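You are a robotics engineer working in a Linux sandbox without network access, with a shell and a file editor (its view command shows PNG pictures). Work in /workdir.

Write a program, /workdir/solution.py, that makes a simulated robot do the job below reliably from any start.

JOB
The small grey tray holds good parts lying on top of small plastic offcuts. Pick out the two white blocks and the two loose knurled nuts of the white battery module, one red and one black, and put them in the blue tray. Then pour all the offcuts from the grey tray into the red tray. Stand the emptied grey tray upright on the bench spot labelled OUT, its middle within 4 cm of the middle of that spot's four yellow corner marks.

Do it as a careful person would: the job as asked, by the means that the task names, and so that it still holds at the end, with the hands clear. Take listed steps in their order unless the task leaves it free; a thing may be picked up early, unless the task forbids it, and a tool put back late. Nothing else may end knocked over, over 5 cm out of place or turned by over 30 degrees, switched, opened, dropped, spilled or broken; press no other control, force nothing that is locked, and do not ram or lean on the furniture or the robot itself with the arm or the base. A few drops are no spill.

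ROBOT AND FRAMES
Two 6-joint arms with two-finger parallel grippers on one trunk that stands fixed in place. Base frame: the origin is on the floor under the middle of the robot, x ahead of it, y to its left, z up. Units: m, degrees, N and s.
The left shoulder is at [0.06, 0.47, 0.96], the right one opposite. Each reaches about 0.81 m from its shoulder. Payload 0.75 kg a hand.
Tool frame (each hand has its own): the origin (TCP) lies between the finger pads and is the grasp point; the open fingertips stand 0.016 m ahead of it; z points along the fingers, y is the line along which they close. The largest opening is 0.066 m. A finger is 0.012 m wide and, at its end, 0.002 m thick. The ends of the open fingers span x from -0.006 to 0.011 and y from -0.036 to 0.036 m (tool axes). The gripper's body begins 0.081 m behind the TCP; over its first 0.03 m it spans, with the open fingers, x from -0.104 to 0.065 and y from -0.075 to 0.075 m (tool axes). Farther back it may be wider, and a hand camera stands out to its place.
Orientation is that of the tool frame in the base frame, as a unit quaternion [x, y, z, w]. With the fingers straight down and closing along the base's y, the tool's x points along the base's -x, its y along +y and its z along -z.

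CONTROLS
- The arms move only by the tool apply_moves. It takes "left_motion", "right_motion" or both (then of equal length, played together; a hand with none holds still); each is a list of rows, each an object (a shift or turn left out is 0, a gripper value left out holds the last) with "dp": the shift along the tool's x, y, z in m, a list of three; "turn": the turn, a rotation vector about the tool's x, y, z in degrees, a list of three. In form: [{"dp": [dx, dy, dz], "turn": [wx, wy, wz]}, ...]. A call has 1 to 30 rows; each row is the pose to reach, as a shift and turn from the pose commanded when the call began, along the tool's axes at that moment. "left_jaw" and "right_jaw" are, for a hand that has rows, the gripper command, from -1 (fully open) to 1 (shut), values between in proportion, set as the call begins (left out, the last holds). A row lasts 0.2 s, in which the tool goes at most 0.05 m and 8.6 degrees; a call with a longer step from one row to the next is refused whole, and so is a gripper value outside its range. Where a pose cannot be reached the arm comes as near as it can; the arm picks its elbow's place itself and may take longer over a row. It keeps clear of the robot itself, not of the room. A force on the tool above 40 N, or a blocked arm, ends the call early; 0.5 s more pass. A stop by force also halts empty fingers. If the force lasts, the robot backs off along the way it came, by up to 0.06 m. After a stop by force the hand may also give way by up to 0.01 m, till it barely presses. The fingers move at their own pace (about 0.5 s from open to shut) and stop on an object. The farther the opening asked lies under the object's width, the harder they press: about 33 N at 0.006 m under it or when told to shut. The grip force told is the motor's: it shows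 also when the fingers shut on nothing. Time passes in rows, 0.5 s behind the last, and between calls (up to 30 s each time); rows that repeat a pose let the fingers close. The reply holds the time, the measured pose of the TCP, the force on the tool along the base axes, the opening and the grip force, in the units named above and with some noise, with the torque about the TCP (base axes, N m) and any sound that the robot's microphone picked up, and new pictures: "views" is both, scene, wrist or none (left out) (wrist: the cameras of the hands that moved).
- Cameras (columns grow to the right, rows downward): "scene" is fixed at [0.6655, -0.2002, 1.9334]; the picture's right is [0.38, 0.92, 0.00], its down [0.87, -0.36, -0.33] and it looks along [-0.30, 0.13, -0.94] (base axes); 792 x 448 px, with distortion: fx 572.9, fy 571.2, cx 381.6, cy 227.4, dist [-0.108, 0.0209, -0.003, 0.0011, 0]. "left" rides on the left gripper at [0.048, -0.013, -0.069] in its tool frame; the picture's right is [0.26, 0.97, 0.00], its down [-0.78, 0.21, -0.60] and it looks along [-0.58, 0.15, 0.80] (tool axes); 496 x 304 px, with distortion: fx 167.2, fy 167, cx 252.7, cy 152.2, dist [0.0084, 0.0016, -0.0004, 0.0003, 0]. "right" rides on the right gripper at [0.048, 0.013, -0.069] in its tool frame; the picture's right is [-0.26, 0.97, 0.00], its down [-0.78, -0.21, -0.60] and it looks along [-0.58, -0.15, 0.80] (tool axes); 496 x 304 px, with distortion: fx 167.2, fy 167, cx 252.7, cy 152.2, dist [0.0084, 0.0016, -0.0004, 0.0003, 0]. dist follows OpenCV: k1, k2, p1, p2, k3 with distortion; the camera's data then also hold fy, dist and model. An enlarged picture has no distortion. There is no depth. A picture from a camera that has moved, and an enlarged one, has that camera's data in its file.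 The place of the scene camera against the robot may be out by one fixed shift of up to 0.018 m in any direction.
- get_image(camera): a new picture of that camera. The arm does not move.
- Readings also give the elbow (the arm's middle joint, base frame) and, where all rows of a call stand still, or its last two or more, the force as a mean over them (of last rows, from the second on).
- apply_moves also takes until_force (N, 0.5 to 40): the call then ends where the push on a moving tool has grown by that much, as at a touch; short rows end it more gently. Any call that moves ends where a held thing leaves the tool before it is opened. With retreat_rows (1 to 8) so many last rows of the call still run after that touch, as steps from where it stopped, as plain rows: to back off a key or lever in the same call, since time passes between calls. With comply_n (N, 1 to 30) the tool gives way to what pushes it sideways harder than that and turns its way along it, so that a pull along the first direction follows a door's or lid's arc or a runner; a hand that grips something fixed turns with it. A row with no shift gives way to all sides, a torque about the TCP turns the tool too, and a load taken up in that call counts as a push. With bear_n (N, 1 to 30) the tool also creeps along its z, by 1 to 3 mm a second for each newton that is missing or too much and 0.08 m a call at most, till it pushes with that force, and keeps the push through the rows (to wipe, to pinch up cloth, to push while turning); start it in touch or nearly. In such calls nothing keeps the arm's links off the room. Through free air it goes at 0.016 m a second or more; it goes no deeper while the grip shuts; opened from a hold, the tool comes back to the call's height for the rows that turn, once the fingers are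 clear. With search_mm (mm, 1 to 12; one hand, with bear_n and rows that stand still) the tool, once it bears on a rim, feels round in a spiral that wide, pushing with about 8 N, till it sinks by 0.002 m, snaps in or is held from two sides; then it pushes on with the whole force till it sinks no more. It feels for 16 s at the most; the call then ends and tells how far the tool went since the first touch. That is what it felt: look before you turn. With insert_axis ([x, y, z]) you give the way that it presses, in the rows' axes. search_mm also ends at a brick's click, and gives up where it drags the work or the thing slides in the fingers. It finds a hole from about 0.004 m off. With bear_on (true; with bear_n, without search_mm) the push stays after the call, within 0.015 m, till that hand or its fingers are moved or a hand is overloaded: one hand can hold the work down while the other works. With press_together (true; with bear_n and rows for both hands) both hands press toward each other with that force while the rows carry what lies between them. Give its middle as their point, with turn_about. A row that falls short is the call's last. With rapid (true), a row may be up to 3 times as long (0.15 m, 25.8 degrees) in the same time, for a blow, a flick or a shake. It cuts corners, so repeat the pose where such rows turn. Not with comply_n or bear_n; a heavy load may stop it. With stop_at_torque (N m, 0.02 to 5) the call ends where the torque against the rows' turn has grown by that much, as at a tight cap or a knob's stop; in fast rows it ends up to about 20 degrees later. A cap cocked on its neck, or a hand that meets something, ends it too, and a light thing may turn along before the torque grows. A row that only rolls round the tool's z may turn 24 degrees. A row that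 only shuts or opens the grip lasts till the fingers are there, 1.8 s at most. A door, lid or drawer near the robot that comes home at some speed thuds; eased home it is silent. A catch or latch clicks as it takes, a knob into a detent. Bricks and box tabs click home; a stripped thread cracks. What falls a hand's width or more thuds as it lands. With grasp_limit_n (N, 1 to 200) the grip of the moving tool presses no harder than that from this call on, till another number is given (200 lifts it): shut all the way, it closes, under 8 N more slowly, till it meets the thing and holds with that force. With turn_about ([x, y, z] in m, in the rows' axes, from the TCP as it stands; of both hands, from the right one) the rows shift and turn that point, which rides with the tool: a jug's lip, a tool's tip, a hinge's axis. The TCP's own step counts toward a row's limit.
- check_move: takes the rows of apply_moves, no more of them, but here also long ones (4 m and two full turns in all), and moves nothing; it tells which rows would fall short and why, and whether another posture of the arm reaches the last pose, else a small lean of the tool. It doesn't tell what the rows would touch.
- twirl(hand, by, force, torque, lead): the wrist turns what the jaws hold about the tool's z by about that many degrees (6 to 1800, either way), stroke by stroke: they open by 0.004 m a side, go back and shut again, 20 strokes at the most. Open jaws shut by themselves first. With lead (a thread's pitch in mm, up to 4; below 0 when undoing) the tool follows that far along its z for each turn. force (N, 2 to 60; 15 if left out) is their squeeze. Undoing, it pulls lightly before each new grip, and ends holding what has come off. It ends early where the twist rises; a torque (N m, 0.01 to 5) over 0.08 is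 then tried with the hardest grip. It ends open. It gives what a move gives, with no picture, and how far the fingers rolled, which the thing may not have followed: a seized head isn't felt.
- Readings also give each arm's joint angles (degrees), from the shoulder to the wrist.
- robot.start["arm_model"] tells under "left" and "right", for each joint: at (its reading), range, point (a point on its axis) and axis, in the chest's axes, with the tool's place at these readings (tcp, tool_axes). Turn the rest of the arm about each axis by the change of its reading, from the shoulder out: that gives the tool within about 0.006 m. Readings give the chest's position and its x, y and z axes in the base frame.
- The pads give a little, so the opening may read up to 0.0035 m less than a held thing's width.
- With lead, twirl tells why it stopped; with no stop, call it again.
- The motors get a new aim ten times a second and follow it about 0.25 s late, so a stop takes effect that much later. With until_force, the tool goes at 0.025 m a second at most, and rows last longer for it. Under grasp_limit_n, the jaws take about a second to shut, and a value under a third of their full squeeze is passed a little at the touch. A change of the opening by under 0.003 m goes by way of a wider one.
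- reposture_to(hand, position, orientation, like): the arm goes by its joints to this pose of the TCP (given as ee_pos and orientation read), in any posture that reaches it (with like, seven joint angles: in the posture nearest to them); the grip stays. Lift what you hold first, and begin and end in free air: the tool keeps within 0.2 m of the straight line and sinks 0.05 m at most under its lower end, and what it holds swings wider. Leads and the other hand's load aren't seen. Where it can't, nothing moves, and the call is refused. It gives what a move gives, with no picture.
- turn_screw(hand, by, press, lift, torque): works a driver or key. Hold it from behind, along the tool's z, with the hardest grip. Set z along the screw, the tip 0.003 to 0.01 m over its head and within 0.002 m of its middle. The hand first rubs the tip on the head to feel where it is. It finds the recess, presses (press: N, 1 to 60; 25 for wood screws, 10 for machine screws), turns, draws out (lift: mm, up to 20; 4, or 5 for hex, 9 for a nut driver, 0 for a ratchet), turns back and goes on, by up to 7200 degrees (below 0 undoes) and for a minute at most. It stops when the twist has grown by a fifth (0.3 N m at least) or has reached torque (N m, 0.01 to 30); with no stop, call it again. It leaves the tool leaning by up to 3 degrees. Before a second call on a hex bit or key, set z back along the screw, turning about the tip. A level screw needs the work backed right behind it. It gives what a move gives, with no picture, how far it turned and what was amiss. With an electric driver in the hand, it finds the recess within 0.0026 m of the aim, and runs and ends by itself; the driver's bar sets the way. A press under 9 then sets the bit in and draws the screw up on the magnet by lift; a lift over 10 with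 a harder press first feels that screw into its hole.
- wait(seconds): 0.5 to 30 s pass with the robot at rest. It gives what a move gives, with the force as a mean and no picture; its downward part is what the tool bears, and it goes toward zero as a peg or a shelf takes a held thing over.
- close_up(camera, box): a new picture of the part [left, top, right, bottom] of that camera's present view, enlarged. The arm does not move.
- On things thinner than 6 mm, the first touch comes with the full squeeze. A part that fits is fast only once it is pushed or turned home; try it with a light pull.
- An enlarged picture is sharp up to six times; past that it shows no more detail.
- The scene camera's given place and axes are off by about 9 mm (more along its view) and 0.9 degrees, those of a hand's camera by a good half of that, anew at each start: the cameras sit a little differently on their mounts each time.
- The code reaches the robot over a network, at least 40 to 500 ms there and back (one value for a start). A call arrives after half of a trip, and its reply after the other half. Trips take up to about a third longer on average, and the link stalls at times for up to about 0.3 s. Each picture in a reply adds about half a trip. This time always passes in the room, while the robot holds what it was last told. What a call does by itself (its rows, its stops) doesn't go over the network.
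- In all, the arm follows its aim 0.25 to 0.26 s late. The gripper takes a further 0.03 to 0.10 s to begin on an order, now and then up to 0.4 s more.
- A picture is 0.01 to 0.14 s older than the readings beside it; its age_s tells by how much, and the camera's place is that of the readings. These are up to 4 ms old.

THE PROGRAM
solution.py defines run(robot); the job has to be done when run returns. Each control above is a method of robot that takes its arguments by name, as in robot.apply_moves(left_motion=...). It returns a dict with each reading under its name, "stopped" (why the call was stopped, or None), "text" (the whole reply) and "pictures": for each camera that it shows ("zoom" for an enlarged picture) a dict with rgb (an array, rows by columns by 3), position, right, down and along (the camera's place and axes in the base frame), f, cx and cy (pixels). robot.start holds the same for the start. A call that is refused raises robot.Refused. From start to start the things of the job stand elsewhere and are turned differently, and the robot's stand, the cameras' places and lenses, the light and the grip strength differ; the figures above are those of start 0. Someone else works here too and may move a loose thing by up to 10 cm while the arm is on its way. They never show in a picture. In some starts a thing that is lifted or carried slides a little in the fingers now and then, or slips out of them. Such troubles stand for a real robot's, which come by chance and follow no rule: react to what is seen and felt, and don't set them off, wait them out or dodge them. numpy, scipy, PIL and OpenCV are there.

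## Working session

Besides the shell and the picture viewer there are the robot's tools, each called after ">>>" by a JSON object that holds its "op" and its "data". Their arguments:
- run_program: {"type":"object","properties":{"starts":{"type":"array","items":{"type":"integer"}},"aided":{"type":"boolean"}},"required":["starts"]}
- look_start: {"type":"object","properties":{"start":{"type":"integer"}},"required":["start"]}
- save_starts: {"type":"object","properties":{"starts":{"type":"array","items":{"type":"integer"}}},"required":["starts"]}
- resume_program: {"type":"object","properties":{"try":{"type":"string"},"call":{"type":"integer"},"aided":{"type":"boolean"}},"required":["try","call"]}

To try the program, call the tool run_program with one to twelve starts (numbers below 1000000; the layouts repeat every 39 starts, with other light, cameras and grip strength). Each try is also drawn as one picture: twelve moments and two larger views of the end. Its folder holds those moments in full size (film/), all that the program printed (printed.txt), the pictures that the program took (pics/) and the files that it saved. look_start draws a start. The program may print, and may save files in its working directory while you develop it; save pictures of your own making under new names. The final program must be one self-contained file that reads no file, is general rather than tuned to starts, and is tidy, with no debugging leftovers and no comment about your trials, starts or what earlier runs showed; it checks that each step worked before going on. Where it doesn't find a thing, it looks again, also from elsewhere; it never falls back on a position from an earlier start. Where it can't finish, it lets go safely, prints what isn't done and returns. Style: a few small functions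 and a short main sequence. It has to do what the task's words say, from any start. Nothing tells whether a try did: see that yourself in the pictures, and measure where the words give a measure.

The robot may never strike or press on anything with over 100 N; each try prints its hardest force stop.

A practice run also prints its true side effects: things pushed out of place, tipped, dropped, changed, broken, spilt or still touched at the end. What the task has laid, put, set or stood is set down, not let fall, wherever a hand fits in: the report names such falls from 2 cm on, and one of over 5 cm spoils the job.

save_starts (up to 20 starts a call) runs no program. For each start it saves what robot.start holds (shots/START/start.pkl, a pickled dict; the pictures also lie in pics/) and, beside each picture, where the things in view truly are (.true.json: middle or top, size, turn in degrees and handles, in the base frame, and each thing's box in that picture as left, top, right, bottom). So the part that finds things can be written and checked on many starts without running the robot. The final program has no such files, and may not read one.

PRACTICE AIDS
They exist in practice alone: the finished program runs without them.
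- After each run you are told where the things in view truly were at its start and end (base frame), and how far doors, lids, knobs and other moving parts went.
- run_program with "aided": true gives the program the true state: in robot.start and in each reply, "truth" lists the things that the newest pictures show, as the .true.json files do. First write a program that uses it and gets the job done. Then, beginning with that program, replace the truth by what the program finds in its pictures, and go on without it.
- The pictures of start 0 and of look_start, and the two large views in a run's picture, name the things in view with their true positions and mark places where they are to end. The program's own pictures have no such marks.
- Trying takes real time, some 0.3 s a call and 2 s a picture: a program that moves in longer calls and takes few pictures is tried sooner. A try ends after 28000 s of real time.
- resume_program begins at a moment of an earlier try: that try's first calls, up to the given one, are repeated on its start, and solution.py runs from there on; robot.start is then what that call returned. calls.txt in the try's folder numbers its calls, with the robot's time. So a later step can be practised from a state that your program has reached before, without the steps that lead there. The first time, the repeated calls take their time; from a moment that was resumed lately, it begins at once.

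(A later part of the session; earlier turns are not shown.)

```bash
cd /workdir; sed -n 1,480p dev/main.py
```

```text
"""Sort the good parts into the blue tray, pour the offcuts into the red one, stand the grey one on OUT.

Lengths are in metres, angles in degrees, poses are 4 x 4 matrices in the base frame.
"""
from collections import Counter
from contextlib import suppress
from itertools import product

import cv2
import numpy as np
from scipy.spatial.transform import Rotation

BENCH, FLOOR, WALL = 0.88, 0.884, 0.003
CLUTTER_TOP = BENCH + 0.08
UP = np.array([0.0, 0.0, 1.0])
SIZES = {"grey": (0.12, 0.075, 0.04), "blue": (0.22, 0.15, 0.02), "red": (0.28, 0.17, 0.04),
         "block": (0.038, 0.026, 0.02), "red nut": (0.023, 0.023, 0.014),
         "black nut": (0.023, 0.023, 0.014), "white offcut": (0.022, 0.014, 0.006),
         "dark offcut": (0.022, 0.014, 0.006)}
TRAYS, OFFCUTS = ("grey", "blue", "red"), ("white offcut", "dark offcut")
VIEW_FROM = {"grey": 0.175, "blue": 0.3, "red": 0.35}
TRAY_AREA = (0.48, 0), (0.28, 0.7)
GOOD_PARTS = Counter({"block": 2, "red nut": 1, "black nut": 1})
# The least contrast that a part shows in the grey tray, in the blue one and on the bench.
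CONTRASTS = {"block": (0.65, 0.65, 0.1), "red nut": (0.3, 0.25, 0.25), "black nut": (None, 0.4, 0.35),
             "white offcut": (None, None, 0.08), "dark offcut": (None, None, 0.3)}

UPPER_ARM, FOREARM, HAND, ELBOW_BEND, JAW = 0.3059, 0.3, 0.2, 11.25, 0.066
# The joint ranges in use; the wrist's bend is kept away from straight.
LIMITS = np.array([[-165, -96, 30, -165, 20, -165], [165, 62, 164, 165, 118, 165]])
EASY_ELBOW = 42
SLACK = np.array([[4, 3, 6, 4, 8, 4], [4, 3, 6, 4, 3, 4]])
# How far friction and weight leave each joint from its aim after it has moved down or up its range.
LAG = np.array([[0.15, 2.5, 1.0, 0.1, 0.1, 0.25], [-0.15, 0.25, 0.15, -0.1, -0.35, -0.2]])
# Outer points of the hand behind the fingers, in the tool frame: camera, rail, bracket and wrist.
BODY = np.array([(x, y * side, z) for side in (-1, -0.5, 0, 0.5, 1) for x, y, z in (
    (0.05, 0.03, -0.064), (0.066, 0.03, -0.08), (0.066, 0.03, -0.095), (0.066, 0.03, -0.11),
    (0.025, 0.075, -0.075), (-0.025, 0.075, -0.075), (0.025, 0.075, -0.11), (-0.025, 0.075, -0.11),
    (-0.104, 0.045, -0.09), (-0.13, 0.045, -0.115), (-0.12, 0.045, -0.15),
    (0.045, 0.045, -0.2), (-0.045, 0.045, -0.2), (0.045, 0.045, -0.24), (-0.045, 0.045, -0.24))])
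PAD = np.array([0.0033, 0.0, 0.016])
PINCH_OPENING, RELEASE = 0.018, 0.011


class Trouble(Exception):
    """A step did not work out."""


# ---------------------------------------------------------------- geometry

def turn(axis, angle):
    return cv2.Rodrigues(np.radians(angle) * np.asarray(axis, float))[0]


def spin(angle):
    return turn(UP, angle)


def pitch(angle):
    return turn((0, 1, 0), angle)


def aim(heading, tilt=0, roll=0):
    """Tool axes with the fingers tilted from straight down towards a heading."""
    return spin(heading) @ pitch(180 - tilt) @ spin(roll)


def bearing(vector):
    return np.degrees(np.arctan2(vector[1], vector[0]))


def apart(a, b):
    """The distance between places, seen from above."""
    return np.linalg.norm((a - b)[..., :2], axis=-1)


def wrap(angle, period=360):
    return (angle + period / 2) % period - period / 2


def pose(place, axes):
    return np.vstack([np.column_stack([axes, place]), [0, 0, 0, 1]])


def height_of(frame):
    return frame[2, 3]


def tilt_of(frame):
    return np.degrees(np.arccos(min(1, abs(frame[2, 2]))))


def raised(frame, height):
    return pose(frame[:3, 3] + UP * height, frame[:3, :3])


def moved(frame, points):
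    return points @ frame[:3, :3].T + frame[:3, 3]


def difference(a, b):
    """The shift and turn from pose a to pose b, along a's axes."""
    step = np.linalg.inv(a) @ b
    return step[:3, 3], Rotation.from_matrix(step[:3, :3]).as_rotvec(degrees=True)


def straight(poses, step, angle):
    """Evenly spaced poses along straight lines through the given ones, without the first."""
    path = []
    for a, b in zip(poses, poses[1:]):
        shift, twist = difference(a, b)
        count = int(max(np.linalg.norm(shift) / step, np.linalg.norm(twist) / angle)) + 1
        path += [a @ pose(shift * s, turn(twist, s)) for s in np.arange(1, count + 1) / count]
    return path


def finger_point(side, opening, back, front, outer):
    """A corner of a finger's cross-section, this far back from its tip."""
    return (0.0081 + 0.209 * back if front else -0.0015 - 0.363 * back,
            side * (opening / 2 + (0.0027 + 0.411 * back if outer else 0.1 * back)), 0.016 - back)


def fingers(opening, sides=(1, -1)):
    return np.array([finger_point(side, opening, back, front, outer) for side, back, front, outer
                     in product(sides, np.arange(0, 0.062, 0.003), (0, 1), (0, 1))])


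class Box:
    """A tray or a part."""

    def __init__(self, kind, place, yaw, foot=BENCH):
        self.kind, self.size, self.yaw = kind, SIZES[kind], yaw
        self.place = np.array([place[0], place[1], foot])
        self.frame = pose(self.place, spin(yaw))
        self.top, self.round = foot + self.size[2], "nut" in kind
        self.name = f"{kind} tray" if kind in TRAYS else kind

    def outside(self, points):
        """How far points lie outside the box, seen from above; negative inside."""
        if self.round:
            return apart(points, self.place) - self.size[0] / 2
        return (np.abs((points - self.place) @ self.frame[:3, :2]) - np.divide(self.size[:2], 2)).max(-1)

    def hull(self):
        """Points on its outer surface, with rounded corners and edges, in its own frame."""
        (length, width, height), radius = self.size, 0.005
        rings = ((0.0015, height), (0.0004, height - 0.0004), (0, height - 0.0015), (0, 0.0015), (0.0015, 0))
        return np.array([(a * (length / 2 - radius + (radius - inset) * np.cos(angle)),
                          b * (width / 2 - radius + (radius - inset) * np.sin(angle)), z)
                         for a, b, angle, (inset, z)
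                         in product((1, -1), (1, -1), np.radians([0, 30, 60, 90]), rings)])

    def corners(self):
        points = np.array(list(product((-0.5, 0, 0.5), (-0.5, 0, 0.5), (0, 1))))
        points[points[:, :2].all(1), :2] *= 0.71 if self.round else 1
        return points * self.size


# ---------------------------------------------------------------- pictures

def sample(image, pixels):
    flat = pixels.reshape(len(pixels), -1, 2).astype("f4")
    values = cv2.remap(image, flat[..., 0], flat[..., 1], cv2.INTER_LINEAR, borderValue=(np.nan,) * 4)
    return values.reshape(pixels.shape[:-1] + image.shape[2:])


def grid(centre, half, step, z):
    xs, ys = [c + step * np.arange(-round(h / step), round(h / step) + 1)
              for c, h in zip(centre, np.broadcast_to(half, 2))]
    return np.stack(np.meshgrid(xs, ys, [z], indexing="ij"), -1)[:, :, 0]


def disc(width):
    return cv2.getStructuringElement(cv2.MORPH_ELLIPSE, (width, width))


def blurred(image, radius):
    return cv2.GaussianBlur(image, (0, 0), radius)


def peak_of(score):
    return np.unravel_index(score.argmax(), score.shape)


def camera_of(picture):
    return pose(picture["position"], np.transpose([picture[k] for k in ("right", "down", "along")]))


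class View:
    """A picture, as white-balanced logarithms of its colours, and the pose of its camera."""

    def __init__(self, picture, camera):
        self.picture, self.camera = picture, camera
        self.log = np.log(blurred(picture["rgb"].astype("f4"), 0.8) + 8)
        tints = (self.log - self.log.mean(2, keepdims=True))[::4, ::4].reshape(-1, 3)
        neutral = (abs(tints).max(1) < 0.2) & (self.log[::4, ::4, 1].ravel() > 4)
        self.log -= np.median(tints[neutral], 0) if neutral.any() else 0

    def pixels(self, points, camera=None):
        camera, lens = self.camera if camera is None else camera, self.picture
        ray = (points - camera[:3, 3]) @ camera[:3, :3]
        x, y = np.moveaxis(ray[..., :2] / np.maximum(ray[..., 2:], 1e-3), -1, 0)
        k1, k2, p1, p2, k3 = lens.get("dist", np.zeros(5))
        r = np.minimum(x * x + y * y, 4)
        gain = 1 + r * (k1 + r * (k2 + r * k3))
        u = x * gain + 2 * p1 * x * y + p2 * (r + 2 * x * x)
        v = y * gain + p1 * (r + 2 * y * y) + 2 * p2 * x * y
        return np.stack([lens["cx"] + lens["f"] * u, lens["cy"] + lens.get("fy", lens["f"]) * v], -1)

    def at(self, image, points):
        return sample(image, self.pixels(points))

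    def hide(self, points, margin=7):
        """Blank out what the hull of these points covers."""
        mask = np.zeros(self.log.shape[:2], "u1")
        cv2.fillConvexPoly(mask, cv2.convexHull(self.pixels(points).clip(-9e3, 9e3).astype("i4")), 1)
        self.log[cv2.dilate(mask, disc(margin)) > 0] = np.nan

    def cue(self, name):
        """An image that is high where the named colour is."""
        r, g, b = np.moveaxis(self.log, 2, 0)
        red, olive = r - np.maximum(g, b), 0.3 * r + 0.7 * g - b
        white, dark = self.log.min(2), -self.log.max(2)
        olive = np.where((red > 0.25) | (b - r > 0.3), np.nan, olive)
        return {"red": red.clip(0, 0.8) * 2, "blue": np.minimum(b - r, 2 * (b - g) + 0.1).clip(0, 0.6) * 3,
                "grey": olive * 12 + dark * 1.2, "yellow": np.minimum(r, g) - b, "dark": dark, "olive": olive,
                "block": white, "white offcut": white, "red nut": red.clip(0, 0.17) * 3.5,
                "black nut": np.where(np.ptp(self.log, axis=2) > 0.5, -6, dark), "dark offcut": dark}[name]

    def zoom_box(self, points):
        pixels, (rows, columns) = self.pixels(points), self.log.shape[:2]
        low = pixels.min(0).clip(0, (columns - 40, rows - 40))
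        return [int(v) for v in (*low, *pixels.max(0).clip(low + 39, (columns - 1, rows - 1)))]


def side_contrasts(view, kind, centre, half, step, yaws):
    """For each yaw, side and place on a grid: how well the picture shows that side of a tray there."""
    size, cue = SIZES[kind], view.cue(kind)
    pad = int(np.hypot(*size[:2]) / 2 / step) + 4
    places = grid(centre, half, step, BENCH)
    around = grid(centre, np.add(half, pad * step), step, BENCH)
    planes = [view.at(cue, around + UP * z) for z in (0, size[2])]

    def shifted(plane, shift):
        i, j = np.round(shift[:2] / step).astype(int) + pad
        return plane[i:i + places.shape[0], j:j + places.shape[1]]

    def contrast(yaw, side):
        out, along = spin(yaw + 90 * side).T[:2]
        depth, length = size[side % 2] / 2, size[1 - side % 2]
        spots = out * depth + np.outer(np.linspace(-0.42, 0.42, 5) * length, along)
        foot, rim = [np.mean([np.nan_to_num(shifted(plane, spot - 1.4 * step * out)
                                            - shifted(plane, spot + 1.4 * step * out)).clip(-1, 1)
                              for spot in spots], 0) for plane in planes]
        return np.where((view.camera[:3, 3] - places) @ out > depth, foot, rim)

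    return np.array([[contrast(yaw, side) for side in range(4)] for yaw in yaws])


def find_tray(view, kind, centre, half, yaw=90, bonus=None):
    """The tray whose outline suits the view best, or None."""
    step = 0.004 if kind == "grey" else 0.006
    places, yaws = grid(centre, half, step, BENCH), yaw + np.arange(-90, 90, 5)
    sides = side_contrasts(view, kind, centre, half, step, yaws)
    score = (sides.sum(1) + sides.min(1)) / 5
    peak = peak_of(score + (bonus(places) if bonus else 0))
    return Box(kind, places[peak[1:]], yaws[peak[0]]) if score[peak] > 0.3 else None


def red_speck_near(view, places):
    """A small bonus for places near a red thing of a nut's size."""
    red = np.nan_to_num(view.at(view.cue("red"), places + UP * 0.02))
    specks = cv2.morphologyEx(cv2.morphologyEx(red, cv2.MORPH_OPEN, disc(3)), cv2.MORPH_TOPHAT, disc(11))
    return 0.25 * cv2.dilate(specks.clip(0, 1), disc(23))


def find_spot(view, centre, half):
    """The middle of the four yellow corner marks that have the word OUT before them, or None."""
    places = grid(centre, np.add(half, (0.09, 0.13)), 0.002, BENCH)
    yellow, dark = [view.at(view.cue(name), places) for name in ("yellow", "dark")]
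    yellow, dark = [cv2.morphologyEx(np.nan_to_num(image, nan=np.nanmedian(image)), cv2.MORPH_TOPHAT, disc(9))
                    for image in (yellow, dark)]
    marks, word = np.zeros((2, 91, 131), "f4")
    for a, b in product((1, -1), (1, -1)):
        cv2.polylines(marks, [np.array([(56, 18), (56, 28), (46, 28)]) * (a, b) + (65, 45)], False, 1, 2)
    letters = np.zeros((60, 160), "u1")
    cv2.putText(letters, "OUT", (0, 55), cv2.FONT_HERSHEY_SIMPLEX, 2.5, 255, 10)
    x, y, w, h = cv2.boundingRect(letters)
    word[7:14, 55:75] = cv2.resize(letters[y:y + h, x:x + w], (20, 7), interpolation=cv2.INTER_AREA)[::-1, ::-1]
    word = blurred(word, 0.8)[3:18, 45:85]
    reading = cv2.dilate(cv2.matchTemplate(dark, word, cv2.TM_CCOEFF_NORMED), disc(7))
    corners = cv2.matchTemplate(yellow.clip(0, 0.25) / 0.25, marks / marks.sum(), cv2.TM_CCORR)
    reading = reading[3:, 45:][:corners.shape[0], :corners.shape[1]]
    i, j = peak_of(corners.clip(0, 0.3) + 0.3 * corners + reading)
    return places[i + 45, j + 65] if corners[i, j] > 0.12 and reading[i, j] > 0.45 else None


def slopes_of(image):
    """The gradient of an image as complex numbers, per pixel."""
    return np.nan_to_num(cv2.Sobel(image, -1, 1, 0) + 1j * cv2.Sobel(image, -1, 0, 1)) / 8


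def roundness(image, radius):
    """For each pixel, how well the image's edges follow what is in view of a circle around it."""
    slopes, steps = slopes_of(image), np.arange(-radius - 3, radius + 4)
    edges, spokes = slopes ** 2 / (abs(slopes) ** 2 + 0.02 ** 2), steps + 1j * steps[:, None]
    ring = np.exp(-0.5 * ((abs(spokes) - radius) / 0.7) ** 2)
    in_view = cv2.filter2D(cv2.erode(np.isfinite(image).astype("f4"), disc(3)), -1, ring / ring.sum())
    ring = ring / ring.sum() * np.exp(2j * np.angle(spokes))
    match = cv2.filter2D(edges.real, -1, ring.real) + cv2.filter2D(edges.imag, -1, ring.imag)
    return match / np.maximum(in_view, 0.6) * (in_view > 0.4) * np.isfinite(image)


def inside_view(view, image, places, tray):
    """The image at these places, blank where they are outside the tray or behind its walls."""
    values, eye = view.at(image, places), view.camera[:3, 3]
    if tray:
        mouth = eye + (places - eye) * (tray.top - eye[2]) / (places[0, 0, 2] - eye[2])
        values[(tray.outside(mouth) > -WALL - 0.001) | (tray.outside(places) > -WALL)] = np.nan
    return values


def find_black_nut(view, tray):
    """The black nut in the grey tray: as bluish as the dark offcuts, but with a round top or a ribbed side."""
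    places = grid(tray.place, 0.07, 0.0007, FLOOR + 0.015)
    dark, olive = [inside_view(view, view.cue(name), places, tray) for name in ("dark", "olive")]
    if np.isnan(olive).all():
        return []
    white, floor = np.nanpercentile(dark, (2, 65))
    olive[floor - dark > np.clip(0.7 * (floor - white), 0.65, 0.9)] = np.nan
    tint = blurred(np.where(np.isnan(dark), 1, np.nan_to_num((np.nanmedian(olive) - olive) / 0.04, nan=-1)), 2)
    top = roundness(dark, 16) + 0.5 * cv2.erode(tint, disc(25)).clip(None, 1)
    if top.max() > 0.82:
        return [Box("black nut", places[peak_of(top)], 0, FLOOR + 0.003)]
    ribs = cv2.medianBlur((abs(slopes_of(blurred(dark, 1.2))) * 2000).clip(0, 100).astype("u1"), 19)
    bulk = blurred((tint * np.isfinite(dark)).clip(0, 0.8), 7)
    side = cv2.dilate(ribs * bulk ** 2 * cv2.erode(tint, disc(19)).clip(0, 0.5), disc(15)) > 18
    return [Box("black nut", places[peak_of(bulk * side)], 0, FLOOR + 0.006)] if side.any() else []


def outlines(mask, longest):
    """The outlines of a mask's blobs; one too long for a single part is cut in two."""
    for outline in cv2.findContours(mask.astype("u1"), cv2.RETR_EXTERNAL, cv2.CHAIN_APPROX_NONE)[0]:
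        middle, (across, along), angle = cv2.minAreaRect(outline)
        ahead = (outline[:, 0] - middle) @ spin(angle + 90 * (along > across))[:2, 0] > 0
        yield from (outline[ahead], outline[~ahead]) if max(across, along) > longest else (outline,)


def find_parts(view, kind, centre, half, tray=None):
    """The parts of one kind near a place, inside the tray if one is given: nuts by outline, blocks by top."""
    block, in_grey = kind == "block", tray is not None and tray.kind == "grey"
    if in_grey and kind == "black nut":
        return find_black_nut(view, tray)
    foot = BENCH if tray is None else FLOOR + in_grey * (0.005 if block else 0.003)
    places = grid(centre, half, 0.001, foot + SIZES[kind][2] * (1 if block else 0.5))
    cue = inside_view(view, view.cue(kind), places, tray)
    if np.isnan(cue).all():
        return []
    cue = (cue - np.nanmedian(view.at(view.cue("dark"), places) if kind == "black nut" else cue)).clip(-0.3)
    sharpness = cv2.dilate(abs(slopes_of(cue)), disc(5))
    cue = cv2.morphologyEx(blurred(np.nan_to_num(cue), 1), cv2.MORPH_CLOSE, disc(7 if block else 3))
    if tray is None:
        cue = cv2.morphologyEx(cue, cv2.MORPH_TOPHAT, np.ones((47, 47), "u1"))
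    cores = cv2.morphologyEx(cue, cv2.MORPH_OPEN, disc(17 if block else 5 if kind in OFFCUTS else 11))
    peaks = cv2.dilate(cores, np.ones((41, 41), "u1"))
    least = CONTRASTS[kind][0 if in_grey else 1 if tray else 2]
    mask = cores > np.maximum(least, np.maximum(0.6 * peaks, (peaks - 0.16) * block))
    # In a tray, two blocks may touch, and one may stand on end; so may an offcut.
    longest, parts = 49 if block and tray else np.inf, []
    smallest = 0.28 if block and tray else 0.2 if kind in OFFCUTS else 0.4
    for outline in outlines(mask, longest):
        blob, (_, (across, along), angle) = cv2.moments(outline), cv2.minAreaRect(outline)
        sharp = np.percentile(sharpness[outline[:, 0, 1], outline[:, 0, 0]], 50) > 0.045
        if sharp and smallest < blob["m00"] * 1e-6 / np.prod(SIZES[kind][:2]) < 2.2:
            place = places[0, 0, :2] + np.array([blob["m01"], blob["m10"]]) / blob["m00"] * 0.001
            strength = blob["m00"] * peaks[tuple(outline[0, 0, ::-1])]
            parts.append((strength, Box(kind, place, -angle + 90 * (across > along), foot)))
    return [part for _, part in sorted(parts, key=lambda part: -part[0])]


def crossings(slopes, width):
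    """For each pixel, how many of the edges around it run across the others."""
    edges = np.exp(2j * np.angle(slopes)) * (slopes != 0)
    count, *directions = [cv2.boxFilter(image, -1, (width, width), normalize=False)
                          for image in (abs(edges), edges.real, edges.imag)]
    return count - np.hypot(*directions)


def is_littered(view, tray):
    """Whether a tray's floor shows a small thing."""
    floor = inside_view(view, view.cue("dark"), grid(tray.place, 0.07, 0.001, FLOOR + 0.003), tray)
    slopes = slopes_of(floor) * cv2.erode(np.isfinite(floor).astype("u1"), disc(13))
    return crossings(slopes * (abs(slopes) > 0.05), 25).max() > 50


def new_specks(view, before):
    """The places of small things on the bench that an earlier view from the same camera does not show."""
    places = grid((0.5, 0), (0.28, 0.62), 0.002, BENCH)
    images = [sample(np.exp(one.log.mean(2)), view.pixels(places)) for one in (view, before)]
    now, then = [slopes_of(image / np.nanmedian(image)) for image in images]
    new = abs(now) > 0.02 + 2 * cv2.dilate(abs(then), disc(3))
    _, labels, stats, _ = cv2.connectedComponentsWithStats(cv2.dilate(new.astype("u1"), disc(3)))
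    score = crossings(now * new * (stats[labels, 2:4].max(-1) < 50), 15)
    return [places[round(i), round(j)]
            for j, i in cv2.connectedComponentsWithStats((score > 50).astype("u1"))[3][1:]]


def edge_offsets(image, segments, reach):
    """Across each segment, where the image falls most steeply: normals, distances and strengths."""
    along = segments[:, 1] - segments[:, 0]
    normals = along[:, ::-1] * (1, -1) / (np.linalg.norm(along, axis=1, keepdims=True) + 1e-9)
    span = max(1, round(reach / 2)) + 1
    steps = np.arange(-3 * reach - span, 3 * reach + span + 1) / 2
    points = (segments[:, 0, None, None] + np.linspace(0.1, 0.9, 5)[:, None, None] * along[:, None, None]
              + steps[:, None] * normals[:, None, None])
    profile = sample(image, points).mean(1)
    fall, steps = np.nan_to_num(profile[:, :-2 * span] - profile[:, 2 * span:]), steps[span:-span]
    peak = (fall * np.exp(-0.5 * (steps / reach) ** 2))[:, 1:-1].argmax(1) + 1
    a, b, c = [fall[np.arange(len(peak)), peak + k] for k in (-1, 0, 1)]
    fine = np.clip(0.25 * (a - c) / np.minimum(a - 2 * b + c, -1e-6), -0.5, 0.5)
    seen = np.isfinite(profile[:, len(steps) // 2:][:, :2 * span + 1]).all(1)
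    return normals, steps[peak] + fine, np.where(seen, b, np.nan)


def fit_edges(image, model, start, information, reaches, least):
    """Adjust a model's parameters till its edges lie on the image's.

    model(x) gives a function from parameters near x to segments in pixels. Returns the parameters,
    their information matrix, and which segments matched and which were in view.
    """
    x = np.array(start, float)
    for reach in reaches:
        edges = model(x)
        middles = edges(x).mean(1)
        normals, offsets, strength = edge_offsets(image, edges(x), reach)
        slopes = np.transpose([((edges(x + nudge).mean(1) - middles) * normals).sum(1) * 1e5
                               for nudge in np.eye(len(x)) * 1e-5])
        trust = np.where(strength > least, np.minimum(strength / least / 2, 1), 0) ** 2
        change = np.zeros(len(x))
        for _ in range(4):
            weights = trust / (max(0.5, reach / 4) ** 2 + (offsets - slopes @ change) ** 2)
            total = slopes.T @ (weights[:, None] * slopes) + information
            change = np.linalg.solve(total, slopes.T @ (weights * offsets) - information @ (x - start))
        x += change
    matched = (trust > 0) & (abs(offsets - slopes @ change) < 0.7 * reach)
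    return x, total, matched, np.isfinite(strength)


def silhouette(points, eye, count=80):
    """Segments in space along the outline of a convex body as an eye sees it."""
    gaze = points.mean(0) - eye
    rays = (points - eye) @ aim(bearing(gaze), np.degrees(np.arctan2(np.hypot(*gaze[:2]), -gaze[2])))
    flat = (rays[:, :2] / rays[:, 2:]).astype("f4")
    ring = cv2.convexHull(flat, returnPoints=False)[:, 0]
    ring = np.r_[ring, ring[0]]
    way = np.r_[0, np.linalg.norm(np.diff(flat[ring], axis=0), axis=1).cumsum()]
    weighted = np.c_[points[ring], np.ones(len(ring))] / rays[ring, 2:]
    spread = np.transpose([np.interp(np.linspace(0, way[-1], count + 1), way, c) for c in weighted.T])
    spread = spread[:, :3] / spread[:, 3:]
    return np.stack([spread[:-1], spread[1:]], 1)


def fit_mount(view, opening):
    """The hand camera's pose in the tool frame, from the fingers' outline in its view."""
    segments = []
    for side in (1, -1):
        corner = lambda *which: finger_point(side, opening, *which)
        for line in (np.linspace(corner(0.035, 1, 1), corner(0.002, 1, 1), 7),
                     np.linspace(corner(0, 1, 0), corner(0, 0, 0), 5)[1:4],
                     np.linspace(corner(0.002, 0, 0), corner(0.035, 0, 0), 7)):
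            segments.append(np.stack([line[:-1], line[1:]][::-side], 1))
    segments, dark = np.concatenate(segments), view.cue("dark")
    shifts = np.array(list(product(np.arange(-0.018, 0.0181, 0.0015), repeat=3)))
    ends = view.pixels(segments - shifts[:, None, None])
    out = (ends[:, :, 1] - ends[:, :, 0])[..., ::-1] * (1, -1)
    out *= 3 / np.linalg.norm(out, axis=-1, keepdims=True)
    score = np.nan_to_num(sample(dark, ends.mean(2) - out) - sample(dark, ends.mean(2) + out)).clip(-0.5, 0.7)
    mount = lambda x: pose(view.camera[:3, 3] + x[:3], turn(x[3:], 1) @ view.camera[:3, :3])
    x, _, matched, _ = fit_edges(dark, lambda _: lambda x: view.pixels(segments, mount(x)),
                                 np.r_[shifts[score.mean(1).argmax()], 0, 0, 0],
```

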